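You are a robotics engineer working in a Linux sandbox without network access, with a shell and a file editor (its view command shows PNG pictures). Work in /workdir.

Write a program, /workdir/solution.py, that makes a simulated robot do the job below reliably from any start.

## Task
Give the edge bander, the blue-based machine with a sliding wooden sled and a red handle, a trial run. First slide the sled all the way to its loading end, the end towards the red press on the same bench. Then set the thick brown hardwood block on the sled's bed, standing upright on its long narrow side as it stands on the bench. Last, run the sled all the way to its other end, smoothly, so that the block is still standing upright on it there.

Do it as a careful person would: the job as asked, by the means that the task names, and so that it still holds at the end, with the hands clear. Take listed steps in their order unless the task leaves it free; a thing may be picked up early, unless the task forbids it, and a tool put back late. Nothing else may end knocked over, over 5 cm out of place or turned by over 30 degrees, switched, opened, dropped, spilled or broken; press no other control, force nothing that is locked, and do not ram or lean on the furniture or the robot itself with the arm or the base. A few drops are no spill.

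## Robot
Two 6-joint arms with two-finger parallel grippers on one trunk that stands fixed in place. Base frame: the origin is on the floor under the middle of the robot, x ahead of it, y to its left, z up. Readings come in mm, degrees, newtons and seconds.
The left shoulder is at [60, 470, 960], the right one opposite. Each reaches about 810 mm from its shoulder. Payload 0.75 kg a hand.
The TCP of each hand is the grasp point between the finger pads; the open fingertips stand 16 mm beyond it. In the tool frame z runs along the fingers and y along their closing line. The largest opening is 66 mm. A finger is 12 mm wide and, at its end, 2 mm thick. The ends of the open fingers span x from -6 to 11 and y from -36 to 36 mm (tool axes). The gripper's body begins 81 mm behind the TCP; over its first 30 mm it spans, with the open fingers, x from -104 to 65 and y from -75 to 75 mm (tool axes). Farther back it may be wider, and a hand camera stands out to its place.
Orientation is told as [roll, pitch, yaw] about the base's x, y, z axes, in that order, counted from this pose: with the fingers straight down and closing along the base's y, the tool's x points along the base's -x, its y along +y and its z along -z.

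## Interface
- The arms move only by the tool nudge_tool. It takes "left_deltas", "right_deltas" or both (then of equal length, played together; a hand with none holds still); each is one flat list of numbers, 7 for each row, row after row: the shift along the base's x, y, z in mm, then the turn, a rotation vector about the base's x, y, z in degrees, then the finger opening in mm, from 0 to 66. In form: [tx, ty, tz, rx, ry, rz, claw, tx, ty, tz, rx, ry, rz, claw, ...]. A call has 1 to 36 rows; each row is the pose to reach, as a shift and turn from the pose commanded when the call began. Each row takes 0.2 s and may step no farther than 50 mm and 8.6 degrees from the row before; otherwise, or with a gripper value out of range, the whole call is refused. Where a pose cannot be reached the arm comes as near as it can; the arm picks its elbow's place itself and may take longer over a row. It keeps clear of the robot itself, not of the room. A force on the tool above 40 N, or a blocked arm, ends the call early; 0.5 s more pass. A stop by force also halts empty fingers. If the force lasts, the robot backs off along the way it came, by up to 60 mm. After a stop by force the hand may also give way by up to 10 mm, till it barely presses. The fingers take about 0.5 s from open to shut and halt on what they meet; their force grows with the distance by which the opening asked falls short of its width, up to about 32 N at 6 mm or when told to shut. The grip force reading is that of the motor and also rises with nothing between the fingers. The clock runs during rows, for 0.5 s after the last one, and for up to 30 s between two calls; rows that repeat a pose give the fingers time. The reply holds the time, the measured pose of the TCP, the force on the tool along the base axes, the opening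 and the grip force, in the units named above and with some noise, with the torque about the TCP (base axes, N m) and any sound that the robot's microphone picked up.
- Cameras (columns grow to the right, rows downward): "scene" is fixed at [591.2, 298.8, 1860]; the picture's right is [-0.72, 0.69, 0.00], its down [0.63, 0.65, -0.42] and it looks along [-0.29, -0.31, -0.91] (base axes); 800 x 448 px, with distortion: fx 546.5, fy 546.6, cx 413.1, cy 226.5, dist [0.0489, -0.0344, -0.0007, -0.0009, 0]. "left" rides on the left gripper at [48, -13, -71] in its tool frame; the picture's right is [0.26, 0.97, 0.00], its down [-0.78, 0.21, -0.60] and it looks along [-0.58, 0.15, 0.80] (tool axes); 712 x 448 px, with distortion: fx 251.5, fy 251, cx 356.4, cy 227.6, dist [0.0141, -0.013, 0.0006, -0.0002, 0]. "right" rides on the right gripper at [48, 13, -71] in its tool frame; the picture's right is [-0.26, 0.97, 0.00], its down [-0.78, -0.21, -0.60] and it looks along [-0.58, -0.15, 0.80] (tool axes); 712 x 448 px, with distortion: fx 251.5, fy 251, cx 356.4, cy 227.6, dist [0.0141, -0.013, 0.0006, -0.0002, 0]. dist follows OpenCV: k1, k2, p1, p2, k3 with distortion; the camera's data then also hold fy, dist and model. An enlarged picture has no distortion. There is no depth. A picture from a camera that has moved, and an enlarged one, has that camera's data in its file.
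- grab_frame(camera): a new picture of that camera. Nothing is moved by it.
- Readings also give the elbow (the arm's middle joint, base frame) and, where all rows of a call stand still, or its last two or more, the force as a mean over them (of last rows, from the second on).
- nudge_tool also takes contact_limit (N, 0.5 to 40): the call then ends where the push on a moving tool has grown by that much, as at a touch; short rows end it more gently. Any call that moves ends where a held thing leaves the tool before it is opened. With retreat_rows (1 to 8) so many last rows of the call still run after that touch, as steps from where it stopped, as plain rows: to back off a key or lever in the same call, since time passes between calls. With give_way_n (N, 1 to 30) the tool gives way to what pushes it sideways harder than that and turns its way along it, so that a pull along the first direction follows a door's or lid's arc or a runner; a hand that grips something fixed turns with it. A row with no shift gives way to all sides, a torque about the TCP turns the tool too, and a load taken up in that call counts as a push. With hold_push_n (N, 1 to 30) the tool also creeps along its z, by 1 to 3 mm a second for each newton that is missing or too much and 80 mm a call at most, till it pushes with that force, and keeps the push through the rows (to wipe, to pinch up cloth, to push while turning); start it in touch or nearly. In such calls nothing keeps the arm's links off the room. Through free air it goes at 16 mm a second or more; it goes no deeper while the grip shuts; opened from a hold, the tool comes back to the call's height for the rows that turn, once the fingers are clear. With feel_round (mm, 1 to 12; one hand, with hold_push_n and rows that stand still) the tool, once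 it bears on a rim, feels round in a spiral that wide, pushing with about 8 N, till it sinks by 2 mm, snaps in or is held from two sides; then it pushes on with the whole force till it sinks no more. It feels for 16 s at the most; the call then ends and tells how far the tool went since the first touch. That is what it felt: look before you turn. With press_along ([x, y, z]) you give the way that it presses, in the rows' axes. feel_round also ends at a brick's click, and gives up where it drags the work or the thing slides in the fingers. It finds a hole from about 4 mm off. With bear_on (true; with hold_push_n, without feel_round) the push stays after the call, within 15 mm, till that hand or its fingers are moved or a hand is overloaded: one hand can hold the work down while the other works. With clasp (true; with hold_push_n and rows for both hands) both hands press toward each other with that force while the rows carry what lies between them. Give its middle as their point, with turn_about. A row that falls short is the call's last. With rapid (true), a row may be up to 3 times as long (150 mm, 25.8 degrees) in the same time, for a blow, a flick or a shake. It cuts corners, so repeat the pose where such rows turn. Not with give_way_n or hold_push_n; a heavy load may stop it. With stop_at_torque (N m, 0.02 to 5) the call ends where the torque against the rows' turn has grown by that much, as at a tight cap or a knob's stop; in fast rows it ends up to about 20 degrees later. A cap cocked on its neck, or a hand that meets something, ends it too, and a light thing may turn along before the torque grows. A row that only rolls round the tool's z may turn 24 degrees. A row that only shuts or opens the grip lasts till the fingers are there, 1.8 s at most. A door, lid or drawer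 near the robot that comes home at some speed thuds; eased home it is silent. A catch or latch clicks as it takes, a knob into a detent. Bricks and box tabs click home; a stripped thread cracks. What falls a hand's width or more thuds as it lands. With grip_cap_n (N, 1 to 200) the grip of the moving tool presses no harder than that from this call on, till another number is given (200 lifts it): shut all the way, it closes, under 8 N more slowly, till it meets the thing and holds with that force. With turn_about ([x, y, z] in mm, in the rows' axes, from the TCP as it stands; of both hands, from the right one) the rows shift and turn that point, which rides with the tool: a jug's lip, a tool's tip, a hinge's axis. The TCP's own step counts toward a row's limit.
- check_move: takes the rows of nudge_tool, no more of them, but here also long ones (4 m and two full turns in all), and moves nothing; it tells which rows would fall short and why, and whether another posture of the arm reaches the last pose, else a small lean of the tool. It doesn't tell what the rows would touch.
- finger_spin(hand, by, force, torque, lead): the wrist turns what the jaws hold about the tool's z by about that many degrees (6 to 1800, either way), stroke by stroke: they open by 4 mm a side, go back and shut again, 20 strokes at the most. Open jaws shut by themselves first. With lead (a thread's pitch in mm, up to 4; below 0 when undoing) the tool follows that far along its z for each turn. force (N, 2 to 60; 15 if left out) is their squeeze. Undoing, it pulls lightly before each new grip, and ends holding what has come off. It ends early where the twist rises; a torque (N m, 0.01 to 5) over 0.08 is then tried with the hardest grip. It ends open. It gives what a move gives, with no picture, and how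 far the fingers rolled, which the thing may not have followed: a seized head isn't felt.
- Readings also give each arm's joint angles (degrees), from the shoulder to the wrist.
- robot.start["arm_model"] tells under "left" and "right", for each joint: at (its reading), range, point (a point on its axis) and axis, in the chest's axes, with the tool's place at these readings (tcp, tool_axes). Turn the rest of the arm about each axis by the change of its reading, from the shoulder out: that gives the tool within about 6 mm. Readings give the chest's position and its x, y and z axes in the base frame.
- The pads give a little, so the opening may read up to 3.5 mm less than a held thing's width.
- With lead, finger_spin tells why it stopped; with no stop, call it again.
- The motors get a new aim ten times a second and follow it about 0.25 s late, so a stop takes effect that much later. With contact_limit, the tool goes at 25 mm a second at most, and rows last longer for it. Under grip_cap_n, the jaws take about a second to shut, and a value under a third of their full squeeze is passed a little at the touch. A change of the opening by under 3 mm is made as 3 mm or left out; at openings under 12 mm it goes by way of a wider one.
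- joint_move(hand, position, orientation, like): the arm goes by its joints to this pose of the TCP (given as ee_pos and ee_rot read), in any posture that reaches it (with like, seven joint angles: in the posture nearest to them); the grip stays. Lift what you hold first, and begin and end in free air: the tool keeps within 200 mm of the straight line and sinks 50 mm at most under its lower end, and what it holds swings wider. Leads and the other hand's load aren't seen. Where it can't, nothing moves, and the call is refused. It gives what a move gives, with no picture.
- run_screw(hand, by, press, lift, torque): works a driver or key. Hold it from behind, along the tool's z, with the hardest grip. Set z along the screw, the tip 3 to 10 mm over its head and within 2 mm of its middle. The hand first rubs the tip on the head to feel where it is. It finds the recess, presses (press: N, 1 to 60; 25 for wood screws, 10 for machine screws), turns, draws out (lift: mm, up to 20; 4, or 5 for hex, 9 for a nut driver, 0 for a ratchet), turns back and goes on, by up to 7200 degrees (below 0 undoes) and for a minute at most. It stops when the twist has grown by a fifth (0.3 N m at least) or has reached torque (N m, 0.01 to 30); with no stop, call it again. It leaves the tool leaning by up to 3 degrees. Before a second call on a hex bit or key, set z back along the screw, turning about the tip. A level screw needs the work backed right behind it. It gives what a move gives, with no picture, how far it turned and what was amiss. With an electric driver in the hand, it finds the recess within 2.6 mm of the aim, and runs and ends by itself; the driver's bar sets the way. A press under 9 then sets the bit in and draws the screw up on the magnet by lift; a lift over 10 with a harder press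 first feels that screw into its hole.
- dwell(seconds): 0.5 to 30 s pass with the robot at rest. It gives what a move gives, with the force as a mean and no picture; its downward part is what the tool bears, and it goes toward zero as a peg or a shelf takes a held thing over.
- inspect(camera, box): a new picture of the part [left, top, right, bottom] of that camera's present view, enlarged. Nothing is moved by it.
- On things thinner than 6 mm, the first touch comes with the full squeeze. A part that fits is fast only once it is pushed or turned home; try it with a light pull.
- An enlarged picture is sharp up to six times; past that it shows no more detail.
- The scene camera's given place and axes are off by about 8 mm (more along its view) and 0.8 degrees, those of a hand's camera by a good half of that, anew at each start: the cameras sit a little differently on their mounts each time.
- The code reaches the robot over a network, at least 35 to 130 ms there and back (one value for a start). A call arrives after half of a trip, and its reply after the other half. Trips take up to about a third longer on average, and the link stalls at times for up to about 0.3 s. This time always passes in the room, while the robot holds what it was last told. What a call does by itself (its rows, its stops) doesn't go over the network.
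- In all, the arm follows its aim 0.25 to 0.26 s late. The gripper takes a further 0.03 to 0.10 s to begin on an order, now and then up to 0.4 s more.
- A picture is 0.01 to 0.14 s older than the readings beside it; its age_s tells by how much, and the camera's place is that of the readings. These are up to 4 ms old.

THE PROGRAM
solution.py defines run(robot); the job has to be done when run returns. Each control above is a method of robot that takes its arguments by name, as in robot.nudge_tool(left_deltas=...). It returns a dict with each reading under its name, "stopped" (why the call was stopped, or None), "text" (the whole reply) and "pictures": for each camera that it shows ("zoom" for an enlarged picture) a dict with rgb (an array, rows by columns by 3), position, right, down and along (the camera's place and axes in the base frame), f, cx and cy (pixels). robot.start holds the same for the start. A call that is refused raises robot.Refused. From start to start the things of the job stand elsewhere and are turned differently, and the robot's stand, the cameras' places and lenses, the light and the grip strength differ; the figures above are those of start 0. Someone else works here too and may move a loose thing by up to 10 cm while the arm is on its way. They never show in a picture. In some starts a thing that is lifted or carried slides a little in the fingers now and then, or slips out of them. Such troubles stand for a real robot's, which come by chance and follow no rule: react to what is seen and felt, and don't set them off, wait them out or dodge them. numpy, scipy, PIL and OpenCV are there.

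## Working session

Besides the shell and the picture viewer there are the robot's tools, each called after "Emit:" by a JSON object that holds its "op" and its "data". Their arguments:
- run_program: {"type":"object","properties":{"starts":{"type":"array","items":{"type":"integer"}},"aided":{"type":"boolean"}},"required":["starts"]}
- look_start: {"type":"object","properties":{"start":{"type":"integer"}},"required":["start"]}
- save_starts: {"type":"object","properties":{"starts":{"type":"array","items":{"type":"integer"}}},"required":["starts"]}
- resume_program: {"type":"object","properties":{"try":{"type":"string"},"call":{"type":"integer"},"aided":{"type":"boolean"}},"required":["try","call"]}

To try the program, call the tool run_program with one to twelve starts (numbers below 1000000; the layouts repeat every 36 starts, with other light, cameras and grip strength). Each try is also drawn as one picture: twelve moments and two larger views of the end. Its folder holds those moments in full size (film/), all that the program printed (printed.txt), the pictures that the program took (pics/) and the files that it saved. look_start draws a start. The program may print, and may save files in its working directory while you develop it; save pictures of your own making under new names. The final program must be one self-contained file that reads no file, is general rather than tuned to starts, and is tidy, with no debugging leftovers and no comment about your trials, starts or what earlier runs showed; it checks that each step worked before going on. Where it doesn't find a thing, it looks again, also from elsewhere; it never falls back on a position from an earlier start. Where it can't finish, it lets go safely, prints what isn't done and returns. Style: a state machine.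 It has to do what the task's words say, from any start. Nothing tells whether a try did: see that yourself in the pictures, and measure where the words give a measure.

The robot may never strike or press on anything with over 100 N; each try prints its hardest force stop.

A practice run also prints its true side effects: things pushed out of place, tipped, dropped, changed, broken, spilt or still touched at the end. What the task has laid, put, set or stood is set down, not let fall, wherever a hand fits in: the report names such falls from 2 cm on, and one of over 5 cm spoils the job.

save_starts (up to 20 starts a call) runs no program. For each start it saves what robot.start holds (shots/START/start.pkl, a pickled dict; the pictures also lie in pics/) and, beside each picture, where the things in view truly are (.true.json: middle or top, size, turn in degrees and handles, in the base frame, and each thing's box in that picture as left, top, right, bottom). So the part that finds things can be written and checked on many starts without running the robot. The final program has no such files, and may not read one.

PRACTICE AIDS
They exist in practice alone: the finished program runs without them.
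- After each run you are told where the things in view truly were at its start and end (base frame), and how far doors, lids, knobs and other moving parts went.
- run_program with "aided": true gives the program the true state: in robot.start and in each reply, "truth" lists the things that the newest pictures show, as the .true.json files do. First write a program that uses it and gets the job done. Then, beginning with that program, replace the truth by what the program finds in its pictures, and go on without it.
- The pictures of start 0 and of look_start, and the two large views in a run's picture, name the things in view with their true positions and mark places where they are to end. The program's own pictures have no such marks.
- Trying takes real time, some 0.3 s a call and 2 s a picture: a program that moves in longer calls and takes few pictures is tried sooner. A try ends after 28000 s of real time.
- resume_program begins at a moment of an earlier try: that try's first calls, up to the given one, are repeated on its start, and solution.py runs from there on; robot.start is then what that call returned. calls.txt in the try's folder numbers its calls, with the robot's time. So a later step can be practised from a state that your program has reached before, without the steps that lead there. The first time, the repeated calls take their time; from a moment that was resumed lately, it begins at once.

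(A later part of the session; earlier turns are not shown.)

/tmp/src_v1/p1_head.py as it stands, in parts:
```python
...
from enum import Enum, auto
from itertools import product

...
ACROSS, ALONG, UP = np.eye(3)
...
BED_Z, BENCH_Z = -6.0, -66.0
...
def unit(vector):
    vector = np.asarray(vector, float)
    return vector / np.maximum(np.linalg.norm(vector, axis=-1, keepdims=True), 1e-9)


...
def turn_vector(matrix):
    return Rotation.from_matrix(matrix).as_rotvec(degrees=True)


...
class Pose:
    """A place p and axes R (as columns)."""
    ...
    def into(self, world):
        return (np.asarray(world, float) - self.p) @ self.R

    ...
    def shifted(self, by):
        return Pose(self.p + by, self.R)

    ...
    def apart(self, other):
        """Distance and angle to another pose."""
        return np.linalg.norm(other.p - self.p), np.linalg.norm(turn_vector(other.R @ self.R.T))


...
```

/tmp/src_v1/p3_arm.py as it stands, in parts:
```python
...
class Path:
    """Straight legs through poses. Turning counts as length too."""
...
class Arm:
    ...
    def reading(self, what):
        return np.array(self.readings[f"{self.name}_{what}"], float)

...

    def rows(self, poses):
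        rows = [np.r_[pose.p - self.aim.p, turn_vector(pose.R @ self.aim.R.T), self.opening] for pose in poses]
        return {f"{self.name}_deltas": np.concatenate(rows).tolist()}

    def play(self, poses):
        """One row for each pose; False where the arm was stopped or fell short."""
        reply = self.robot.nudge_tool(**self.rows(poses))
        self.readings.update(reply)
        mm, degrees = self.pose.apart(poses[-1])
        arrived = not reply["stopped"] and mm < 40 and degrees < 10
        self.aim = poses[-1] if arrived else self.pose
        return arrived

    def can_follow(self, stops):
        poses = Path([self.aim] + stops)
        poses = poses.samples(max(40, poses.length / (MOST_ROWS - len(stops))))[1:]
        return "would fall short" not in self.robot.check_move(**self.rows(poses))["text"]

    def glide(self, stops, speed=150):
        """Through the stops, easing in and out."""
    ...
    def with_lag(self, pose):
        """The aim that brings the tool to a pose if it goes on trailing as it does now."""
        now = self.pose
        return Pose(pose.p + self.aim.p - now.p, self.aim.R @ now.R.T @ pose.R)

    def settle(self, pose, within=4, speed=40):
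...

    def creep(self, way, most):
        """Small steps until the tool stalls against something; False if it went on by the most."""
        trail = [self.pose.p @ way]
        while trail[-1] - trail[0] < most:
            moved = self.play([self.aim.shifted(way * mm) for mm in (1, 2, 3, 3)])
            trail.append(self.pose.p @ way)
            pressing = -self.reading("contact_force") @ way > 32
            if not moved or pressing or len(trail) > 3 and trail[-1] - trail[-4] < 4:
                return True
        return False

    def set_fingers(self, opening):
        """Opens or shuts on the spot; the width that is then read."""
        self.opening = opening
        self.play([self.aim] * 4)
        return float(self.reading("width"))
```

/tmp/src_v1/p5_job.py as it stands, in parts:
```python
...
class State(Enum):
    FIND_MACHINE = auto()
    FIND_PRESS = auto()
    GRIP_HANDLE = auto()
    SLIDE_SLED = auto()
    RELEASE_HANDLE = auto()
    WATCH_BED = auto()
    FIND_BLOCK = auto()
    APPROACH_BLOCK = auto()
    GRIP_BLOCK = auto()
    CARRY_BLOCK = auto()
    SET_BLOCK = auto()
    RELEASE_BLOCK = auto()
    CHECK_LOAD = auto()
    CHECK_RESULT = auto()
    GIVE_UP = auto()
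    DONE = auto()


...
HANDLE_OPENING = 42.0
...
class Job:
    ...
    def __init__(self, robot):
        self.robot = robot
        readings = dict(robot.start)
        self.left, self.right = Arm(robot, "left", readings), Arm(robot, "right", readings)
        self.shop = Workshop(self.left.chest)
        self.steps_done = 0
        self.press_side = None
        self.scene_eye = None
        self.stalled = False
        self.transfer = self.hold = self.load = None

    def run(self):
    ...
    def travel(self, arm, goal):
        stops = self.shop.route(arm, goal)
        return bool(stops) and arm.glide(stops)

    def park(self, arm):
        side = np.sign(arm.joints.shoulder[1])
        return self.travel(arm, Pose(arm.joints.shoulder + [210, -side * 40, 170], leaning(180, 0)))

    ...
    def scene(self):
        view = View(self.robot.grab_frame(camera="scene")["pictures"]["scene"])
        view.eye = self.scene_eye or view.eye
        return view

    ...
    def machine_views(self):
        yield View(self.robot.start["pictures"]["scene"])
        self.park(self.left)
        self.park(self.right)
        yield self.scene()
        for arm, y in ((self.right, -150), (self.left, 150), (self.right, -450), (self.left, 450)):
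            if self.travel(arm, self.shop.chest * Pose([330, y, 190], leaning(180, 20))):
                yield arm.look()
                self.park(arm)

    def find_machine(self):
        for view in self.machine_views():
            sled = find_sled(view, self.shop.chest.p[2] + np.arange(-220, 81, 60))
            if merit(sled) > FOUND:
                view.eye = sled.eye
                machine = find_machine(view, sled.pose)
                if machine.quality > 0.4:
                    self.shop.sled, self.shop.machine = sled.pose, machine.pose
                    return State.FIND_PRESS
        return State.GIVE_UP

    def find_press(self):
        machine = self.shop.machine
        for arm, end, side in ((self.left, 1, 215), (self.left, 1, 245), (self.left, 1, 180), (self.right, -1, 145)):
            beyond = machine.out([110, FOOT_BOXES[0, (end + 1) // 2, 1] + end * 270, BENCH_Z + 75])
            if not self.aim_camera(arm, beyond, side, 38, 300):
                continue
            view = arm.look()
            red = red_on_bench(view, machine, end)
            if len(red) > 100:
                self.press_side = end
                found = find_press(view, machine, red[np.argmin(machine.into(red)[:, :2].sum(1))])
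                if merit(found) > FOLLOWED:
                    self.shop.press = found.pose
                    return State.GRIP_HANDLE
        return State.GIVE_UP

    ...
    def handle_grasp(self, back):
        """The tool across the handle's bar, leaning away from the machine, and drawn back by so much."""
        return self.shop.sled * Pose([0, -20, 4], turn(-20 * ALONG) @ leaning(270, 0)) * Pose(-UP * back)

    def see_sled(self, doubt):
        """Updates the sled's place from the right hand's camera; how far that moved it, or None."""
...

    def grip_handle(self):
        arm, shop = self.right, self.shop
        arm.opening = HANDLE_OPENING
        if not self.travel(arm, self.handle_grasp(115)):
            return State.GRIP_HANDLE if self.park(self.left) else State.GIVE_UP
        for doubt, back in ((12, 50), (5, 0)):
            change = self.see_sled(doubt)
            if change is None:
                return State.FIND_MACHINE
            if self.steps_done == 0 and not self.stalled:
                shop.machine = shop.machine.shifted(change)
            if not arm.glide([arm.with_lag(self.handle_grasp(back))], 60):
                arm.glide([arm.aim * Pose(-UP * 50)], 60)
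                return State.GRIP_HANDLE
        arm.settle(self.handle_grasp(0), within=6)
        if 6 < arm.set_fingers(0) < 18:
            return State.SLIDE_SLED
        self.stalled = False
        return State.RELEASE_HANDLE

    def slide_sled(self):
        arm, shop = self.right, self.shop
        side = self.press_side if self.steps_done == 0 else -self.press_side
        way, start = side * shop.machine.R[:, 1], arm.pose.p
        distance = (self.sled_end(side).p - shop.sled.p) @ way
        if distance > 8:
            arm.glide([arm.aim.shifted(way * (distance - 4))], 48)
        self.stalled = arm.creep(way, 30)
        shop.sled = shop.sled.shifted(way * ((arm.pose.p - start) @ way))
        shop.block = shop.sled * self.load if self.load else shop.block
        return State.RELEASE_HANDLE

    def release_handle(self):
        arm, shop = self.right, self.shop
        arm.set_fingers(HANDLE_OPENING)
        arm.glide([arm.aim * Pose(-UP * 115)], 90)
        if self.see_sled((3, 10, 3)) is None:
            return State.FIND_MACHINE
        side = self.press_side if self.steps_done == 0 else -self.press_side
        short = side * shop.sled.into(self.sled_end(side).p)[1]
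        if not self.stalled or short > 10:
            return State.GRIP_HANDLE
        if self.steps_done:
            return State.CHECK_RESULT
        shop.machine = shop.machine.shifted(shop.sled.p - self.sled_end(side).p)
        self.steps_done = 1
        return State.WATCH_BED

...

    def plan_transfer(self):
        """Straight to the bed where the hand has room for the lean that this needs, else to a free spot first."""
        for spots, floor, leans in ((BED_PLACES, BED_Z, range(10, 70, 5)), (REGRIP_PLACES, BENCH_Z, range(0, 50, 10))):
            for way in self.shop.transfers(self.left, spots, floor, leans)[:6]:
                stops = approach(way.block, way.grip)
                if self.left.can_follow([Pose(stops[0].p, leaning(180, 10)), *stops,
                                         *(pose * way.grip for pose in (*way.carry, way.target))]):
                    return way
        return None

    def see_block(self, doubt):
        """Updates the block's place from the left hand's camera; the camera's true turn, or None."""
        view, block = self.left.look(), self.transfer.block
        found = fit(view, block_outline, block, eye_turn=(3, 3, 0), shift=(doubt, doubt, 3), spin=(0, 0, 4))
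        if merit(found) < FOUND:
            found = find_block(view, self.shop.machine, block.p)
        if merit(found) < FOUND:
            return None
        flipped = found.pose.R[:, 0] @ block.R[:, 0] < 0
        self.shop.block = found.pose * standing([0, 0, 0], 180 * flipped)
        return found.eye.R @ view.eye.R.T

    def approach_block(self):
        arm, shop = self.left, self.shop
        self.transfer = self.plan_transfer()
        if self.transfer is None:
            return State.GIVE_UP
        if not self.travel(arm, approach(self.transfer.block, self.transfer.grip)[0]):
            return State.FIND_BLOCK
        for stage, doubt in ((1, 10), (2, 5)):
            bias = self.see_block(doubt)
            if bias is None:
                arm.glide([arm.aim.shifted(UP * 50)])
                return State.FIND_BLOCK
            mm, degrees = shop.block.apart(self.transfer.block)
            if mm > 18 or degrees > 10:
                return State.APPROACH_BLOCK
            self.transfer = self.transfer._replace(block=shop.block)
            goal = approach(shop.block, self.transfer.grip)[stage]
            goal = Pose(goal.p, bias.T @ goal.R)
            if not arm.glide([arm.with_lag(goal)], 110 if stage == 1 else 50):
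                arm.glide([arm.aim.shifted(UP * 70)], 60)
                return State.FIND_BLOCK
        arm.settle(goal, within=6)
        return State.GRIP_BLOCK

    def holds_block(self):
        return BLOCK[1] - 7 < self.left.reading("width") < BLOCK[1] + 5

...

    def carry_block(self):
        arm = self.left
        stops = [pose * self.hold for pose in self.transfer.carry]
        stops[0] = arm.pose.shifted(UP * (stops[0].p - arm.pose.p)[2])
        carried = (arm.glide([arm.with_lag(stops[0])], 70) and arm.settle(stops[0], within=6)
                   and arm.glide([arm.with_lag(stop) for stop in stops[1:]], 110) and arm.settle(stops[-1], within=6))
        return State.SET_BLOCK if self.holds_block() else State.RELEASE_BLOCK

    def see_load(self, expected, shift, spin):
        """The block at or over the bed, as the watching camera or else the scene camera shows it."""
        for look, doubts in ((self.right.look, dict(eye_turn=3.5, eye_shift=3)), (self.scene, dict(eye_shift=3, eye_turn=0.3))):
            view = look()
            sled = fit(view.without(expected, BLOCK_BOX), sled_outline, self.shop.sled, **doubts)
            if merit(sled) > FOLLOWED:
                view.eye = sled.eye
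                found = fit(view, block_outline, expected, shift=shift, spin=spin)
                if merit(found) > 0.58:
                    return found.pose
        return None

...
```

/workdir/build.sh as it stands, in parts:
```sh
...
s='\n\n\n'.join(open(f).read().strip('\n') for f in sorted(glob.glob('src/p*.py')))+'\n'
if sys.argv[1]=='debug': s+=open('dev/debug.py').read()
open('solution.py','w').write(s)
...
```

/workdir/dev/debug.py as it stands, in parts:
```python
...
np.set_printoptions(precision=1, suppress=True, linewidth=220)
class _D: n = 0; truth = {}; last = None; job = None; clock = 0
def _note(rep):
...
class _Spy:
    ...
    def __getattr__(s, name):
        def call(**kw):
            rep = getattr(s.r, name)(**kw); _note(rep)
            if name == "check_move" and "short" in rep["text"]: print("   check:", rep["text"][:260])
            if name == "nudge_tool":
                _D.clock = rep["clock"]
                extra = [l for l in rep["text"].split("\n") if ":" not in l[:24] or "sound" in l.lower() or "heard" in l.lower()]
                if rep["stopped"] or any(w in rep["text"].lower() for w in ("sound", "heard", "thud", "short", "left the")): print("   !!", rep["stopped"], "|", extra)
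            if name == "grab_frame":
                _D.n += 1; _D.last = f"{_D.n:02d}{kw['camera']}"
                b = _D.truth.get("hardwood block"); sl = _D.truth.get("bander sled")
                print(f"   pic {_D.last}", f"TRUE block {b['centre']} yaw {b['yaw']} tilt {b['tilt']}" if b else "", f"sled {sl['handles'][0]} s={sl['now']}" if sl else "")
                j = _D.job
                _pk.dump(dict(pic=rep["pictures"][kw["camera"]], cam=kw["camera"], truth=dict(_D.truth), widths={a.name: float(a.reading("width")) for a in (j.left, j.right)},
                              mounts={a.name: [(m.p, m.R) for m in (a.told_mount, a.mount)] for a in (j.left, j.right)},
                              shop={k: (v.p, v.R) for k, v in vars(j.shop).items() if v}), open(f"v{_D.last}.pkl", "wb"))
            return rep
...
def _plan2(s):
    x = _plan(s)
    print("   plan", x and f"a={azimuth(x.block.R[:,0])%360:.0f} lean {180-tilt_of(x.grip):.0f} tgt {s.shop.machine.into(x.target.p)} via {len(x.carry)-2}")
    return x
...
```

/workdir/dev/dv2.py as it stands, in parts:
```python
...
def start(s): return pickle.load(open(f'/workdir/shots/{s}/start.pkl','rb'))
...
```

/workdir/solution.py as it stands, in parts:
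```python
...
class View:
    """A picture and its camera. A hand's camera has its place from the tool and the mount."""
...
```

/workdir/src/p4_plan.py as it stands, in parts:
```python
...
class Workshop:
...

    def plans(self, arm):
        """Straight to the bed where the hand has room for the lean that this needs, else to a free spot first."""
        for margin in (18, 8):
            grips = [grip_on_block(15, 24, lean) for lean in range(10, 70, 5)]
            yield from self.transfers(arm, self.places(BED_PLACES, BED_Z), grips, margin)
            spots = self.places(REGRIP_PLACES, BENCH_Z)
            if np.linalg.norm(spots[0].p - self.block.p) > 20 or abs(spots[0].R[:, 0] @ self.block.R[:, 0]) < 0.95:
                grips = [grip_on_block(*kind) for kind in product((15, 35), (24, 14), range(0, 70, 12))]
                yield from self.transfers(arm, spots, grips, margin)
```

```bash
cd /workdir; export OMP_NUM_THREADS=1; python - <<'E'
f='src/p3_arm.py'; s=open(f).read()
a=s.index("    def rows(self, poses):"); b=s.index("    def play(self, poses):")
s=s[:a]+'''    def rows(self, poses):
        rows = [np.zeros(7)]
        for pose in poses:
            short = turn_vector(pose.R @ self.aim.R.T)
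            way_round = min(short, short - 360 * unit(short), key=lambda way: np.linalg.norm(way - rows[-1][3:6]))
            rows.append(np.r_[pose.p - self.aim.p, way_round, self.opening])
        return {f"{self.name}_deltas": np.concatenate(rows[1:]).tolist()}

'''+s[b:]
a=s.index("    def creep(self, way, most):"); b=s.index("    def set_fingers")
s=s[:a]+'''    def creep(self, way, most):
        """Small steps until the tool stalls against something; False if it went on by the most."""
        trail = [self.pose.p @ way]
        while trail[-1] - trail[0] < most:
            if not self.play([self.aim.shifted(way * mm) for mm in (1, 2, 3, 3)]):
                return True
            trail.append(self.pose.p @ way)
            force = self.reading("contact_force")
            pressing = np.linalg.norm(force) > 30 and force @ way < -20 and trail[-1] - trail[-2] < 1
            if pressing or len(trail) > 3 and trail[-1] - trail[-4] < 4:
                return True
        return False

'''+s[b:]
open(f,'w').write(s)

f='src/p5_job.py'; s=open(f).read()
s=s.replace("""    FIND_MACHINE = auto()
""","""    FIND_MACHINE = auto()
    MEASURE_SLED = auto()
""")
s=s.replace("""        self.stalled = False
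        self.transfer =""","""        self.stalled = False
        self.bumps = 0
        self.transfer =""")
s=s.replace("""        yield View(self.robot.start["pictures"]["scene"])
        self.park(self.left)""","""        yield self.scene()
        self.park(self.left)""")
s=s.replace("""                    self.shop.sled, self.shop.machine = sled.pose, machine.pose
                    return State.FIND_PRESS
        return State.GIVE_UP
""","""                    self.shop.sled, self.shop.machine = sled.pose, machine.pose
                    return State.MEASURE_SLED
        return State.GIVE_UP

    def measure_sled(self):
        change = self.see_sled(12) if self.hover_at_handle() else None
        if change is None:
            self.park(self.right)
            return State.FIND_MACHINE
        self.shop.machine = self.shop.machine.shifted(change)
        return State.GRIP_HANDLE if self.shop.press else State.FIND_PRESS
""")
s=s.replace("""                    self.shop.press = found.pose
""","""                    self.shop.press = Pose([*found.pose.p[:2], machine.p[2] + BENCH_Z], machine.R)
""")
a=s.index("    def grip_handle(self):"); b=s.index("    def slide_sled")
s=s[:a]+'''    def hover_at_handle(self):
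        self.right.opening = HANDLE_OPENING
        goal = self.handle_grasp(115)
        return self.right.pose.apart(goal)[0] < 20 or self.travel(self.right, goal)

    def grip_handle(self):
        arm, self.stalled = self.right, False
        if not self.hover_at_handle() or not arm.glide([arm.with_lag(self.handle_grasp(55))], 60) or self.see_sled(5) is None:
            return State.RELEASE_HANDLE
        if not arm.glide([arm.with_lag(self.handle_grasp(0))], 60) or not arm.settle(self.handle_grasp(0), within=6):
            return State.RELEASE_HANDLE
        return State.SLIDE_SLED if 6 < arm.set_fingers(0) < 18 else State.RELEASE_HANDLE

'''+s[b:]
s=s.replace("arm.glide([arm.aim * Pose(-UP * 115)], 90)","arm.glide([arm.aim * Pose(-UP * 115)], 90)")
a=s.index("    def plan_transfer(self):"); b=s.index("    def see_block")
s=s[:a]+'''    def plan_transfer(self):
        plans = islice(self.shop.plans(self.left, 10 * self.bumps), 20)
        return next((way for way, stops in plans if self.left.can_follow(stops)), None)

'''+s[b:]
s=s.replace("""                arm.glide([arm.aim.shifted(UP * 70)], 60)
""","""                self.bumps += 1
                arm.glide([arm.aim.shifted(UP * 70)], 60)
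""")
a=s.index("    def carry_block(self):"); b=s.index("    def see_load")
s=s[:a]+'''    def carry_block(self):
        arm = self.left
        lifted, *level, risen, last = (pose * self.hold for pose in self.transfer.carry)
        lifted = arm.pose.shifted(UP * (lifted.p - arm.pose.p)[2])
        for stops, speed, exact in (([lifted], 70, True), (level, 110, False), ([risen], 70, True), ([last], 110, True)):
            if Path([arm.pose, *stops]).length > 15 and not arm.glide([arm.with_lag(stop) for stop in stops], speed):
                break
            if exact and not arm.settle(stops[-1], within=8):
                break
        else:
            return State.SET_BLOCK
        if self.holds_block():
            arm.creep(-UP, 120)
        return State.RELEASE_BLOCK

'''+s[b:]
open(f,'w').write(s)
f='src/p1_head.py'; s=open(f).read()
s=s.replace("from itertools import product","from itertools import islice, product"); open(f,'w').write(s)
f='src/p4_plan.py'; s=open(f).read()
s=s.replace("def plans(self, arm):","def plans(self, arm, caution=0):").replace("for margin in (18, 8):","for margin in (18 + caution, 8 + caution):"); open(f,'w').write(s)

f='dev/debug.py'; s=open(f).read()
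s=s.replace("class _D:","""import builtins as _bi
_log = open("log.txt", "w", buffering=1)
def print(*a):
    _bi.print(*a, file=_log)
    t = str(a[0])
    if not t.startswith(("   ", "==")) or t.startswith(("   !!", "   plan")): _bi.print(" ".join(map(str, a))[:110])
class _D:""")
s=s.replace("""print("   !!", rep["stopped"], "|", extra)""","""print("   !!", f"t={rep['clock']:.0f}", rep["stopped"], "|", [e for e in extra if "joints allow" not in e and e != rep["stopped"]])""")
s=s.replace("""via {len(x.carry)-2}")""","""gate {s.shop.machine.into(x.carry[-3].p)} g{x.grip.p[[0,2]]}")""")
s=s.replace("vars(j.shop).items() if v}","vars(j.shop).items() if isinstance(v, Pose)}")
open(f,'w').write(s)
E
cat build.sh; ./build.sh debug; python -c "import ast;ast.parse(open('solution.py').read())"
```

```text
#!/bin/bash
cd /workdir
python3 - "$1" <<'P'
import glob,sys
s='\n\n\n'.join(open(f).read().strip('\n') for f in sorted(glob.glob('src/p*.py')))+'\n'
if sys.argv[1]=='debug': s+=open('dev/debug.py').read()
open('solution.py','w').write(s)
compile(s,'solution.py','exec')
P
```

Emit:
{"op": "run_program", "data": {"starts": [19,26,25,2,3,4,5,6,7,9,13,14], "aided": true}}

```text
start 19: the program ran to its end; ended at 137 s after 67 calls; force stops 0; side effects: none; picture: runs/009_start19/film.png
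truly, at the start (base frame, mm): bander sled middle [546.0, -177.0, 909.0], slid to 120.0 (shut 0.0, open 280.0); hardwood block middle [456.0, 380.0, 892.0], turned -75.0 degrees; bander sled bed top [574.0, -183.0, 910.0], turned -90.0 degrees; teak moulding piece middle [434.0, -670.0, 864.0], turned -90.0 degrees; plywood core middle [584.0, 280.0, 859.0], turned -90.0 degrees
truly, at the end (base frame, mm): bander sled middle [546.0, -337.0, 909.0], slid to 280.0 (shut 0.0, open 280.0); hardwood block middle [537.0, -320.0, 953.0], turned 89.0 degrees; bander sled bed top [574.0, -343.0, 910.0], turned -90.0 degrees; press heater switch middle [522.0, 455.0, 915.0], turned to -24.0 degrees (shut -24.0, open 24.0); teak moulding piece middle [434.0, -670.0, 864.0], turned -90.0 degrees; glue brush middle [404.0, 670.0, 858.0], turned -90.0 degrees; glue heat dial middle [672.0, -445.0, 950.0], turned to -0.0 degrees (shut 0.0, open 120.0); bander heater switch middle [672.0, -368.0, 955.0], turned to -24.0 degrees (shut -24.0, open 24.0); plywood core middle [584.0, 280.0, 859.0], turned -90.0 degrees
truly, parts that move: bander sled slides from 0 (shut) to 280 (open) mm: 120 at the start, -0 to 280 on the way, 280 at the end; glue heat dial turns from 0 (shut) to 120 (open) degrees: -0 at the start, -0 to -0 on the way, -0 at the end; bander heater switch turns from -24 (shut) to 24 (open) degrees: -24 at the start, -24 to -24 on the way, -24 at the end; glue roller turns from 0 (shut) to 360 (open) degrees: -0 at the start, -0 to -0 on the way, -0 at the end; glue roller arm slides from 0 (shut) to 30 (open) mm: -0 at the start, -0 to -0 on the way, -0 at the end; press heater switch turns from -24 (shut) to 24 (open) degrees: -24 at the start, -24 to -24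 on the way, -24 at the end; press platen slides from 0 (shut) to 60 (open) mm: 0 at the start, 0 to 0 on the way, 0 at the end; press wheel turns from 0 (shut) to 1080 (open) degrees: 0 at the start, 0 to 0 on the way, 0 at the end
   plan a=285 lean 60 tgt [100.   22.   36.5] gate [100.   22.   76.5] g[15.  18.5]
Done.

start 26: the program ran to its end; ended at 180 s after 91 calls; force stops 1, the hardest at 40 N; side effects: none; picture: runs/009_start26/film.png
truly, at the start (base frame, mm): bander sled middle [546.0, -177.0, 909.0], slid to 120.0 (shut 0.0, open 280.0); hardwood block middle [507.0, 290.0, 892.0], turned -61.0 degrees; bander sled bed top [574.0, -183.0, 910.0], turned -90.0 degrees; teak moulding piece middle [434.0, -670.0, 864.0], turned -90.0 degrees
truly, at the end (base frame, mm): bander sled middle [546.0, -337.0, 909.0], slid to 280.0 (shut 0.0, open 280.0); hardwood block middle [549.0, -319.0, 953.0], turned -82.0 degrees; bander sled bed top [574.0, -343.0, 910.0], turned -90.0 degrees; press heater switch middle [522.0, 455.0, 915.0], turned to -24.0 degrees (shut -24.0, open 24.0); teak moulding piece middle [434.0, -670.0, 864.0], turned -90.0 degrees; glue brush middle [404.0, 670.0, 858.0], turned -90.0 degrees; glue heat dial middle [672.0, -445.0, 950.0], turned to -0.0 degrees (shut 0.0, open 120.0); bander heater switch middle [672.0, -368.0, 955.0], turned to -24.0 degrees (shut -24.0, open 24.0)
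truly, parts that move: bander sled slides from 0 (shut) to 280 (open) mm: 120 at the start, -0 to 280 on the way, 280 at the end; glue heat dial turns from 0 (shut) to 120 (open) degrees: -0 at the start, -0 to -0 on the way, -0 at the end; bander heater switch turns from -24 (shut) to 24 (open) degrees: -24 at the start, -24 to -24 on the way, -24 at the end; glue roller turns from 0 (shut) to 360 (open) degrees: -0 at the start, -0 to -0 on the way, -0 at the end; glue roller arm slides from 0 (shut) to 30 (open) mm: -0 at the start, -0 to -0 on the way, -0 at the end; press heater switch turns from -24 (shut) to 24 (open) degrees: -24 at the start, -24 to -24 on the way, -24 at the end; press platen slides from 0 (shut) to 60 (open) mm: 0 at the start, 0 to 0 on the way, 0 at the end; press wheel turns from 0 (shut) to 1080 (open) degrees: 0 at the start, 0 to 0 on the way, 0 at the end
   plan a=118 lean 0 tgt [-15.  285.  -23.5] gate [-15.  285.   10.5] g[15.  28.5]
   plan a=95 lean 55 tgt [106.   20.   36.5] gate [ 20.  290.   10.7] g[15.  18.5]
   !! t=127 stopped in row 4 (left hand): the force on the tool passed its limit at 40 N (the readings are fro
Done.

start 25: the program ran to its end; ended at 174 s after 89 calls; force stops 0; side effects: none; picture: runs/009_start25/film.png
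truly, at the start (base frame, mm): bander sled middle [496.0, -227.0, 909.0], slid to 120.0 (shut 0.0, open 280.0); hardwood block middle [413.0, 305.0, 892.0], turned 102.0 degrees; bander sled bed top [524.0, -233.0, 910.0], turned -90.0 degrees; glue roller middle [600.0, -262.0, 936.0], turned to -0.0 degrees (shut 0.0, open 360.0); glue roller arm middle [622.0, -262.0, 967.0], slid to -0.0 (shut 0.0, open 30.0); press heater switch middle [472.0, 405.0, 915.0], turned to -24.0 degrees (shut -24.0, open 24.0); bander heater switch middle [622.0, -418.0, 955.0], turned to -24.0 degrees (shut -24.0, open 24.0)
truly, at the end (base frame, mm): bander sled middle [496.0, -387.0, 909.0], slid to 280.0 (shut 0.0, open 280.0); hardwood block middle [495.0, -373.0, 953.0], turned 98.0 degrees; bander sled bed top [524.0, -393.0, 910.0], turned -90.0 degrees; press heater switch middle [472.0, 405.0, 915.0], turned to -24.0 degrees (shut -24.0, open 24.0); glue brush middle [354.0, 620.0, 858.0], turned -90.0 degrees; bander heater switch middle [622.0, -418.0, 955.0], turned to -24.0 degrees (shut -24.0, open 24.0); glue heat dial middle [622.0, -495.0, 950.0], turned to -0.0 degrees (shut 0.0, open 120.0); teak moulding piece middle [384.0, -720.0, 864.0], turned -90.0 degrees; press platen middle [604.0, 620.0, 970.0], slid to 0.0 (shut 0.0, open 60.0); glue roller middle [600.0, -262.0, 936.0], turned to -0.0 degrees (shut 0.0, open 360.0); glue roller arm middle [622.0, -262.0, 967.0], slid to -0.0 (shut 0.0, open 30.0)
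truly, parts that move: bander sled slides from 0 (shut) to 280 (open) mm: 120 at the start, -0 to 280 on the way, 280 at the end; glue roller turns from 0 (shut) to 360 (open) degrees: -0 at the start, -0 to -0 on the way, -0 at the end; glue roller arm slides from 0 (shut) to 30 (open) mm: -0 at the start, -0 to -0 on the way, -0 at the end; press heater switch turns from -24 (shut) to 24 (open) degrees: -24 at the start, -24 to -24 on the way, -24 at the end; bander heater switch turns from -24 (shut) to 24 (open) degrees: -24 at the start, -24 to -24 on the way, -24 at the end; glue heat dial turns from 0 (shut) to 120 (open) degrees: -0 at the start, -0 to -0 on the way, -0 at the end; press platen slides from 0 (shut) to 60 (open) mm: 0 at the start, 0 to 0 on the way, 0 at the end; press wheel turns from 0 (shut) to 1080 (open) degrees: 0 at the start, 0 to 0 on the way, 0 at the end
   plan a=282 lean 12 tgt [-15.  285.  -23.5] gate [-15.  285.   10.5] g[35.  28.5]
   plan a=90 lean 55 tgt [106.   20.   36.5] gate [106.   20.   76.5] g[15.  18.5]
Done.

start 2: the program ran to its end; ended at 145 s after 73 calls; force stops 2, the hardest at 40 N; side effects: none; picture: runs/009_start2/film.png
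truly, at the start (base frame, mm): bander sled middle [496.0, -177.0, 909.0], slid to 120.0 (shut 0.0, open 280.0); hardwood block middle [447.0, 218.0, 892.0], turned -176.0 degrees; bander sled bed top [524.0, -183.0, 910.0], turned -90.0 degrees; glue roller middle [600.0, -212.0, 936.0], turned to -0.0 degrees (shut 0.0, open 360.0); bander heater switch middle [622.0, -368.0, 955.0], turned to -24.0 degrees (shut -24.0, open 24.0); glue roller arm middle [622.0, -212.0, 967.0], slid to -0.0 (shut 0.0, open 30.0); glue heat dial middle [622.0, -445.0, 950.0], turned to -0.0 degrees (shut 0.0, open 120.0); teak moulding piece middle [384.0, -670.0, 864.0], turned -90.0 degrees
truly, at the end (base frame, mm): bander sled middle [496.0, -337.0, 909.0], slid to 280.0 (shut 0.0, open 280.0); hardwood block middle [494.0, -331.0, 953.0], turned 90.0 degrees; bander sled bed top [524.0, -343.0, 910.0], turned -90.0 degrees; press heater switch middle [472.0, 455.0, 915.0], turned to -24.0 degrees (shut -24.0, open 24.0); teak moulding piece middle [384.0, -670.0, 864.0], turned -90.0 degrees; glue heat dial middle [622.0, -445.0, 950.0], turned to -0.0 degrees (shut 0.0, open 120.0); bander heater switch middle [622.0, -368.0, 955.0], turned to -24.0 degrees (shut -24.0, open 24.0); press wheel middle [620.0, 670.0, 1115.0], turned to 0.0 degrees (shut 0.0, open 1080.0); glue roller middle [600.0, -212.0, 936.0], turned to -0.0 degrees (shut 0.0, open 360.0); glue roller arm middle [622.0, -212.0, 967.0], slid to -0.0 (shut 0.0, open 30.0)
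truly, parts that move: bander sled slides from 0 (shut) to 280 (open) mm: 120 at the start, -0 to 280 on the way, 280 at the end; glue roller turns from 0 (shut) to 360 (open) degrees: -0 at the start, -0 to -0 on the way, -0 at the end; bander heater switch turns from -24 (shut) to 24 (open) degrees: -24 at the start, -24 to -24 on the way, -24 at the end; glue roller arm slides from 0 (shut) to 30 (open) mm: -0 at the start, -0 to -0 on the way, -0 at the end; glue heat dial turns from 0 (shut) to 120 (open) degrees: -0 at the start, -0 to -0 on the way, -0 at the end; press heater switch turns from -24 (shut) to 24 (open) degrees: -24 at the start, -24 to -24 on the way, -24 at the end; press wheel turns from 0 (shut) to 1080 (open) degrees: 0 at the start, 0 to 0 on the way, 0 at the end; press platen slides from 0 (shut) to 60 (open) mm: 0 at the start, 0 to 0 on the way, 0 at the end
   plan a=183 lean 50 tgt [104.   10.   36.5] gate [104.   10.   76.5] g[15.  18.5]
   !! t=79 stopped in row 4 (left hand): the force on the tool passed its limit at 40 N (the readings are from
   !! t=81 stopped in row 7 (left hand): the force on the tool passed its limit at 40 N (the readings are from
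Done.

start 3: the program ran to its end; ended at 141 s after 71 calls; force stops 0; side effects: none; picture: runs/009_start3/film.png
truly, at the start (base frame, mm): bander sled middle [446.0, -176.0, 909.0], slid to 120.0 (shut 0.0, open 280.0); hardwood block middle [311.0, 168.0, 892.0], turned -83.0 degrees; bander sled bed top [474.0, -183.0, 910.0], turned -90.0 degrees; bander heater switch middle [572.0, -368.0, 955.0], turned to -24.0 degrees (shut -24.0, open 24.0); glue heat dial middle [572.0, -445.0, 950.0], turned to -0.0 degrees (shut 0.0, open 120.0); glue roller middle [550.0, -212.0, 936.0], turned to -0.0 degrees (shut 0.0, open 360.0); glue roller arm middle [572.0, -212.0, 967.0], slid to -0.0 (shut 0.0, open 30.0); plywood core middle [433.0, 280.0, 859.0], turned -90.0 degrees; teak moulding piece middle [334.0, -670.0, 864.0], turned -90.0 degrees
truly, at the end (base frame, mm): bander sled middle [446.0, -336.0, 909.0], slid to 280.0 (shut 0.0, open 280.0); hardwood block middle [445.0, -330.0, 953.0], turned -90.0 degrees; bander sled bed top [474.0, -343.0, 910.0], turned -90.0 degrees; glue heat dial middle [572.0, -445.0, 950.0], turned to -0.0 degrees (shut 0.0, open 120.0); plywood core middle [433.0, 280.0, 859.0], turned -90.0 degrees; bander heater switch middle [572.0, -368.0, 955.0], turned to -24.0 degrees (shut -24.0, open 24.0); teak moulding piece middle [334.0, -670.0, 864.0], turned -90.0 degrees; glue roller middle [550.0, -212.0, 936.0], turned to -0.0 degrees (shut 0.0, open 360.0); glue roller arm middle [572.0, -212.0, 967.0], slid to -0.0 (shut 0.0, open 30.0)
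truly, parts that move: bander sled slides from 0 (shut) to 280 (open) mm: 120 at the start, 0 to 280 on the way, 280 at the end; bander heater switch turns from -24 (shut) to 24 (open) degrees: -24 at the start, -24 to -24 on the way, -24 at the end; glue heat dial turns from 0 (shut) to 120 (open) degrees: -0 at the start, -0 to -0 on the way, -0 at the end; glue roller turns from 0 (shut) to 360 (open) degrees: -0 at the start, -0 to -0 on the way, -0 at the end; glue roller arm slides from 0 (shut) to 30 (open) mm: -0 at the start, -0 to -0 on the way, -0 at the end; press heater switch turns from -24 (shut) to 24 (open) degrees: -24 at the start, -24 to -24 on the way, -24 at the end; press wheel turns from 0 (shut) to 1080 (open) degrees: 0 at the start, 0 to 0 on the way, 0 at the end; press platen slides from 0 (shut) to 60 (open) mm: 0 at the start, 0 to 0 on the way, 0 at the end
   plan a=97 lean 35 tgt [104.   10.   36.5] gate [-45.  180.    9.5] g[15.  18.5]
Done.

start 4: the program ran to its end; ended at 195 s after 98 calls; force stops 0; side effects: none; picture: runs/009_start4/film.png
truly, at the start (base frame, mm): bander sled middle [496.0, -177.0, 909.0], slid to 120.0 (shut 0.0, open 280.0); hardwood block middle [349.0, 234.0, 892.0], turned -80.0 degrees; bander sled bed top [524.0, -183.0, 910.0], turned -90.0 degrees; glue roller middle [600.0, -212.0, 936.0], turned to -0.0 degrees (shut 0.0, open 360.0); plywood core middle [506.0, 280.0, 859.0], turned -90.0 degrees; glue roller arm middle [622.0, -212.0, 967.0], slid to -0.0 (shut 0.0, open 30.0); bander heater switch middle [622.0, -368.0, 955.0], turned to -24.0 degrees (shut -24.0, open 24.0)
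truly, at the end (base frame, mm): bander sled middle [496.0, -337.0, 909.0], slid to 280.0 (shut 0.0, open 280.0); hardwood block middle [491.0, -333.0, 953.0], turned -91.0 degrees; bander sled bed top [524.0, -343.0, 910.0], turned -90.0 degrees; teak moulding piece middle [384.0, -670.0, 864.0], turned -90.0 degrees; plywood core middle [506.0, 280.0, 859.0], turned -90.0 degrees; glue heat dial middle [622.0, -445.0, 950.0], turned to -0.0 degrees (shut 0.0, open 120.0); bander heater switch middle [622.0, -368.0, 955.0], turned to -24.0 degrees (shut -24.0, open 24.0); glue roller middle [600.0, -212.0, 936.0], turned to -0.0 degrees (shut 0.0, open 360.0); glue roller arm middle [622.0, -212.0, 967.0], slid to -0.0 (shut 0.0, open 30.0)
truly, parts that move: bander sled slides from 0 (shut) to 280 (open) mm: 120 at the start, -0 to 280 on the way, 280 at the end; glue roller turns from 0 (shut) to 360 (open) degrees: -0 at the start, -0 to -0 on the way, -0 at the end; glue roller arm slides from 0 (shut) to 30 (open) mm: -0 at the start, -0 to -0 on the way, -0 at the end; bander heater switch turns from -24 (shut) to 24 (open) degrees: -24 at the start, -24 to -24 on the way, -24 at the end; glue heat dial turns from 0 (shut) to 120 (open) degrees: -0 at the start, -0 to -0 on the way, -0 at the end; press heater switch turns from -24 (shut) to 24 (open) degrees: -24 at the start, -24 to -24 on the way, -24 at the end; press wheel turns from 0 (shut) to 1080 (open) degrees: 0 at the start, 0 to 0 on the way, 0 at the end; press platen slides from 0 (shut) to 60 (open) mm: 0 at the start, 0 to 0 on the way, 0 at the end
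   plan a=101 lean 55 tgt [104.   10.   36.5] gate [-45.  180.    5.5] g[15.  18.5]
   plan a=99 lean 55 tgt [104.   10.   36.5] gate [-45.  180.    7.6] g[15.  18.5]
   plan a=103 lean 55 tgt [104.   10.   36.5] gate [-45.  180.   21.1] g[15.  18.5]
   plan a=101 lean 55 tgt [104.   10.   36.5] gate [-45.  180.   18.6] g[15.  18.5]
   plan a=102 lean 55 tgt [104.   10.   36.5] gate [-45.  180.   20.2] g[15.  18.5]
   plan a=103 lean 55 tgt [104.   10.   36.5] gate [-45.  180.   21.8] g[15.  18.5]
   plan a=101 lean 55 tgt [104.   10.   36.5] gate [-45.  180.   19.7] g[15.  18.5]
Done.

start 5: the program ran to its end; ended at 136 s after 67 calls; force stops 0; side effects: none; picture: runs/009_start5/film.png
truly, at the start (base frame, mm): bander sled middle [496.0, -127.0, 909.0], slid to 120.0 (shut 0.0, open 280.0); hardwood block middle [351.0, 260.0, 892.0], turned -99.0 degrees; bander sled bed top [524.0, -133.0, 910.0], turned -90.0 degrees; glue roller middle [600.0, -162.0, 936.0], turned to -0.0 degrees (shut 0.0, open 360.0); glue roller arm middle [622.0, -162.0, 967.0], slid to -0.0 (shut 0.0, open 30.0); bander heater switch middle [622.0, -318.0, 955.0], turned to -24.0 degrees (shut -24.0, open 24.0); glue heat dial middle [622.0, -395.0, 950.0], turned to -0.0 degrees (shut 0.0, open 120.0); teak moulding piece middle [384.0, -620.0, 864.0], turned -90.0 degrees
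truly, at the end (base frame, mm): bander sled middle [496.0, -287.0, 909.0], slid to 280.0 (shut 0.0, open 280.0); hardwood block middle [497.0, -280.0, 953.0], turned -89.0 degrees; bander sled bed top [524.0, -293.0, 910.0], turned -90.0 degrees; press heater switch middle [472.0, 505.0, 915.0], turned to -24.0 degrees (shut -24.0, open 24.0); teak moulding piece middle [384.0, -620.0, 864.0], turned -90.0 degrees; glue heat dial middle [622.0, -395.0, 950.0], turned to -0.0 degrees (shut 0.0, open 120.0); bander heater switch middle [622.0, -318.0, 955.0], turned to -24.0 degrees (shut -24.0, open 24.0); glue brush middle [354.0, 720.0, 858.0], turned -90.0 degrees
truly, parts that move: bander sled slides from 0 (shut) to 280 (open) mm: 120 at the start, -0 to 280 on the way, 280 at the end; glue roller turns from 0 (shut) to 360 (open) degrees: -0 at the start, -0 to -0 on the way, -0 at the end; glue roller arm slides from 0 (shut) to 30 (open) mm: -0 at the start, -0 to -0 on the way, -0 at the end; bander heater switch turns from -24 (shut) to 24 (open) degrees: -24 at the start, -24 to -24 on the way, -24 at the end; glue heat dial turns from 0 (shut) to 120 (open) degrees: -0 at the start, -0 to -0 on the way, -0 at the end; press heater switch turns from -24 (shut) to 24 (open) degrees: -24 at the start, -24 to -24 on the way, -24 at the end; press platen slides from 0 (shut) to 60 (open) mm: 0 at the start, 0 to 0 on the way, 0 at the end; press wheel turns from 0 (shut) to 1080 (open) degrees: 0 at the start, 0 to 0 on the way, 0 at the end
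   plan a=82 lean 35 tgt [104.   10.   36.5] gate [-45. 180.   9.] g[15.  18.5]
Done.

start 6: the program ran to its end; ended at 133 s after 67 calls; force stops 2, the hardest at 40 N; side effects: none; picture: runs/009_start6/film.png
truly, at the start (base frame, mm): bander sled middle [546.0, -127.0, 909.0], slid to 120.0 (shut 0.0, open 280.0); hardwood block middle [458.0, 280.0, 892.0], turned 92.0 degrees; bander sled bed top [574.0, -133.0, 910.0], turned -90.0 degrees; teak moulding piece middle [434.0, -620.0, 864.0], turned -90.0 degrees
truly, at the end (base frame, mm): bander sled middle [546.0, -287.0, 909.0], slid to 280.0 (shut 0.0, open 280.0); hardwood block middle [547.0, -273.0, 953.0], turned 99.0 degrees; bander sled bed top [574.0, -293.0, 910.0], turned -90.0 degrees; press heater switch middle [522.0, 505.0, 915.0], turned to -24.0 degrees (shut -24.0, open 24.0); teak moulding piece middle [434.0, -620.0, 864.0], turned -90.0 degrees; glue heat dial middle [672.0, -395.0, 950.0], turned to -0.0 degrees (shut 0.0, open 120.0); glue brush middle [404.0, 720.0, 858.0], turned -90.0 degrees; bander heater switch middle [672.0, -318.0, 955.0], turned to -24.0 degrees (shut -24.0, open 24.0)
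truly, parts that move: bander sled slides from 0 (shut) to 280 (open) mm: 120 at the start, -0 to 280 on the way, 280 at the end; glue heat dial turns from 0 (shut) to 120 (open) degrees: -0 at the start, -0 to -0 on the way, -0 at the end; bander heater switch turns from -24 (shut) to 24 (open) degrees: -24 at the start, -24 to -24 on the way, -24 at the end; glue roller turns from 0 (shut) to 360 (open) degrees: -0 at the start, -0 to -0 on the way, -0 at the end; glue roller arm slides from 0 (shut) to 30 (open) mm: -0 at the start, -0 to -0 on the way, -0 at the end; press heater switch turns from -24 (shut) to 24 (open) degrees: -24 at the start, -24 to -24 on the way, -24 at the end; press wheel turns from 0 (shut) to 1080 (open) degrees: 0 at the start, 0 to 0 on the way, 0 at the end; press platen slides from 0 (shut) to 60 (open) mm: 0 at the start, 0 to 0 on the way, 0 at the end
   plan a=92 lean 45 tgt [106.   20.   36.5] gate [ 20.  290.    7.3] g[15.  18.5]
   !! t=71 stopped in row 5 (left hand): the force on the tool passed its limit at 40 N (the readings are from
   !! t=75 stopped in row 3 (left hand): the force on the tool passed its limit at 40 N (the readings are from
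Done.

start 7: the program ran to its end; ended at 126 s after 64 calls; force stops 0; side effects: none; picture: runs/009_start7/film.png
truly, at the start (base frame, mm): bander sled middle [496.0, -127.0, 909.0], slid to 120.0 (shut 0.0, open 280.0); hardwood block middle [325.0, 176.0, 892.0], turned 83.0 degrees; bander sled bed top [524.0, -133.0, 910.0], turned -90.0 degrees; glue roller middle [600.0, -162.0, 936.0], turned to -0.0 degrees (shut 0.0, open 360.0); glue roller arm middle [622.0, -162.0, 967.0], slid to -0.0 (shut 0.0, open 30.0); bander heater switch middle [622.0, -318.0, 955.0], turned to -24.0 degrees (shut -24.0, open 24.0); glue heat dial middle [622.0, -395.0, 950.0], turned to -0.0 degrees (shut 0.0, open 120.0); plywood core middle [470.0, 330.0, 859.0], turned -90.0 degrees; teak moulding piece middle [384.0, -620.0, 864.0], turned -90.0 degrees
truly, at the end (base frame, mm): bander sled middle [496.0, -287.0, 909.0], slid to 280.0 (shut 0.0, open 280.0); hardwood block middle [498.0, -283.0, 953.0], turned 91.0 degrees; bander sled bed top [524.0, -293.0, 910.0], turned -90.0 degrees; teak moulding piece middle [384.0, -620.0, 864.0], turned -90.0 degrees; plywood core middle [470.0, 330.0, 859.0], turned -90.0 degrees; glue heat dial middle [622.0, -395.0, 950.0], turned to -0.0 degrees (shut 0.0, open 120.0); bander heater switch middle [622.0, -318.0, 955.0], turned to -24.0 degrees (shut -24.0, open 24.0)
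truly, parts that move: bander sled slides from 0 (shut) to 280 (open) mm: 120 at the start, -0 to 280 on the way, 280 at the end; glue roller turns from 0 (shut) to 360 (open) degrees: -0 at the start, -0 to -0 on the way, -0 at the end; glue roller arm slides from 0 (shut) to 30 (open) mm: -0 at the start, -0 to -0 on the way, -0 at the end; bander heater switch turns from -24 (shut) to 24 (open) degrees: -24 at the start, -24 to -24 on the way, -24 at the end; glue heat dial turns from 0 (shut) to 120 (open) degrees: -0 at the start, -0 to -0 on the way, -0 at the end; press heater switch turns from -24 (shut) to 24 (open) degrees: -24 at the start, -24 to -24 on the way, -24 at the end; press wheel turns from 0 (shut) to 1080 (open) degrees: 0 at the start, 0 to 0 on the way, 0 at the end; press platen slides from 0 (shut) to 60 (open) mm: 0 at the start, 0 to 0 on the way, 0 at the end
   plan a=82 lean 40 tgt [104.   10.   36.5] gate [-45.  180.   10.4] g[15.  18.5]
Done.

start 9: the program ran to its end; ended at 134 s after 66 calls; force stops 0; side effects: none; picture: runs/009_start9/film.png
truly, at the start (base frame, mm): bander sled middle [546.0, -127.0, 909.0], slid to 120.0 (shut 0.0, open 280.0); hardwood block middle [411.0, 216.0, 892.0], turned 72.0 degrees; bander sled bed top [574.0, -133.0, 910.0], turned -90.0 degrees; glue roller middle [650.0, -162.0, 936.0], turned to -0.0 degrees (shut 0.0, open 360.0); glue roller arm middle [672.0, -162.0, 967.0], slid to -0.0 (shut 0.0, open 30.0); bander heater switch middle [672.0, -318.0, 955.0], turned to -24.0 degrees (shut -24.0, open 24.0); glue heat dial middle [672.0, -395.0, 950.0], turned to -0.0 degrees (shut 0.0, open 120.0)
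truly, at the end (base frame, mm): bander sled middle [546.0, -287.0, 909.0], slid to 280.0 (shut 0.0, open 280.0); hardwood block middle [542.0, -281.0, 953.0], turned 88.0 degrees; press heater switch middle [522.0, 505.0, 915.0], turned to -24.0 degrees (shut -24.0, open 24.0); teak moulding piece middle [434.0, -620.0, 864.0], turned -90.0 degrees; glue brush middle [404.0, 720.0, 858.0], turned -90.0 degrees; glue heat dial middle [672.0, -395.0, 950.0], turned to -0.0 degrees (shut 0.0, open 120.0); bander heater switch middle [672.0, -318.0, 955.0], turned to -24.0 degrees (shut -24.0, open 24.0)
truly, parts that move: bander sled slides from 0 (shut) to 280 (open) mm: 120 at the start, -0 to 280 on the way, 280 at the end; glue roller turns from 0 (shut) to 360 (open) degrees: -0 at the start, -0 to -0 on the way, -0 at the end; glue roller arm slides from 0 (shut) to 30 (open) mm: -0 at the start, -0 to -0 on the way, -0 at the end; bander heater switch turns from -24 (shut) to 24 (open) degrees: -24 at the start, -24 to -24 on the way, -24 at the end; glue heat dial turns from 0 (shut) to 120 (open) degrees: -0 at the start, -0 to -0 on the way, -0 at the end; press heater switch turns from -24 (shut) to 24 (open) degrees: -24 at the start, -24 to -24 on the way, -24 at the end; press wheel turns from 0 (shut) to 1080 (open) degrees: 0 at the start, 0 to 0 on the way, 0 at the end; press platen slides from 0 (shut) to 60 (open) mm: 0 at the start, 0 to 0 on the way, 0 at the end
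   plan a=72 lean 55 tgt [104.   10.   36.5] gate [-45.  180.    8.7] g[15.  18.5]
Done.

start 13: the program ran to its end; ended at 141 s after 71 calls; force stops 1, the hardest at 40 N; side effects: none; picture: runs/009_start13/film.png
truly, at the start (base frame, mm): bander sled middle [546.0, -127.0, 909.0], slid to 120.0 (shut 0.0, open 280.0); hardwood block middle [413.0, 278.0, 892.0], turned -110.0 degrees; bander sled bed top [574.0, -133.0, 910.0], turned -90.0 degrees; glue roller middle [650.0, -162.0, 936.0], turned to -0.0 degrees (shut 0.0, open 360.0); glue roller arm middle [672.0, -162.0, 967.0], slid to -0.0 (shut 0.0, open 30.0); bander heater switch middle [672.0, -318.0, 955.0], turned to -24.0 degrees (shut -24.0, open 24.0); plywood core middle [537.0, 330.0, 859.0], turned -90.0 degrees; glue heat dial middle [672.0, -395.0, 950.0], turned to -0.0 degrees (shut 0.0, open 120.0)
truly, at the end (base frame, mm): bander sled middle [546.0, -287.0, 909.0], slid to 280.0 (shut 0.0, open 280.0); hardwood block middle [539.0, -269.0, 953.0], turned -90.0 degrees; bander sled bed top [574.0, -293.0, 910.0], turned -90.0 degrees; teak moulding piece middle [434.0, -620.0, 864.0], turned -90.0 degrees; plywood core middle [537.0, 330.0, 859.0], turned -90.0 degrees; glue heat dial middle [672.0, -395.0, 950.0], turned to -0.0 degrees (shut 0.0, open 120.0); bander heater switch middle [672.0, -318.0, 955.0], turned to -24.0 degrees (shut -24.0, open 24.0)
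truly, parts that move: bander sled slides from 0 (shut) to 280 (open) mm: 120 at the start, -0 to 280 on the way, 280 at the end; glue roller turns from 0 (shut) to 360 (open) degrees: -0 at the start, -0 to -0 on the way, -0 at the end; glue roller arm slides from 0 (shut) to 30 (open) mm: -0 at the start, -0 to -0 on the way, -0 at the end; bander heater switch turns from -24 (shut) to 24 (open) degrees: -24 at the start, -24 to -24 on the way, -24 at the end; glue heat dial turns from 0 (shut) to 120 (open) degrees: -0 at the start, -0 to -0 on the way, -0 at the end; press heater switch turns from -24 (shut) to 24 (open) degrees: -24 at the start, -24 to -24 on the way, -24 at the end; press platen slides from 0 (shut) to 60 (open) mm: 0 at the start, 0 to 0 on the way, 0 at the end; press wheel turns from 0 (shut) to 1080 (open) degrees: 0 at the start, 0 to 0 on the way, 0 at the end
   !! t=30 stopped in row 4 (right hand): the force on the tool passed its limit at 40 N (the readings are fro
   plan a=68 lean 50 tgt [100.   22.   36.5] gate [-45.  180.    8.6] g[15.  18.5]
Done.

start 14: the program ran to its end; ended at 136 s after 67 calls; force stops 0; side effects: none; picture: runs/009_start14/film.png
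truly, at the start (base frame, mm): bander sled middle [546.0, -177.0, 909.0], slid to 120.0 (shut 0.0, open 280.0); hardwood block middle [405.0, 151.0, 892.0], turned -130.0 degrees; bander sled bed top [574.0, -183.0, 910.0], turned -90.0 degrees; plywood core middle [554.0, 280.0, 859.0], turned -90.0 degrees; glue roller middle [650.0, -212.0, 936.0], turned to -0.0 degrees (shut 0.0, open 360.0); glue roller arm middle [672.0, -212.0, 967.0], slid to -0.0 (shut 0.0, open 30.0)
truly, at the end (base frame, mm): bander sled middle [546.0, -337.0, 909.0], slid to 280.0 (shut 0.0, open 280.0); hardwood block middle [546.0, -320.0, 953.0], turned -83.0 degrees; bander sled bed top [574.0, -343.0, 910.0], turned -90.0 degrees; teak moulding piece middle [434.0, -670.0, 864.0], turned -90.0 degrees; glue heat dial middle [672.0, -445.0, 950.0], turned to -0.0 degrees (shut 0.0, open 120.0); bander heater switch middle [672.0, -368.0, 955.0], turned to -24.0 degrees (shut -24.0, open 24.0)
truly, parts that move: bander sled slides from 0 (shut) to 280 (open) mm: 120 at the start, -0 to 280 on the way, 280 at the end; glue roller turns from 0 (shut) to 360 (open) degrees: -0 at the start, -0 to -0 on the way, -0 at the end; glue roller arm slides from 0 (shut) to 30 (open) mm: -0 at the start, -0 to -0 on the way, -0 at the end; bander heater switch turns from -24 (shut) to 24 (open) degrees: -24 at the start, -24 to -24 on the way, -24 at the end; glue heat dial turns from 0 (shut) to 120 (open) degrees: -0 at the start, -0 to -0 on the way, -0 at the end; press heater switch turns from -24 (shut) to 24 (open) degrees: -24 at the start, -24 to -24 on the way, -24 at the end; press platen slides from 0 (shut) to 60 (open) mm: 0 at the start, 0 to 0 on the way, 0 at the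 end; press wheel turns from 0 (shut) to 1080 (open) degrees: 0 at the start, 0 to 0 on the way, 0 at the end
   plan a=50 lean 60 tgt [106.   20.   36.5] gate [-45.  180.   11.5] g[15.  18.5]
Done.
```

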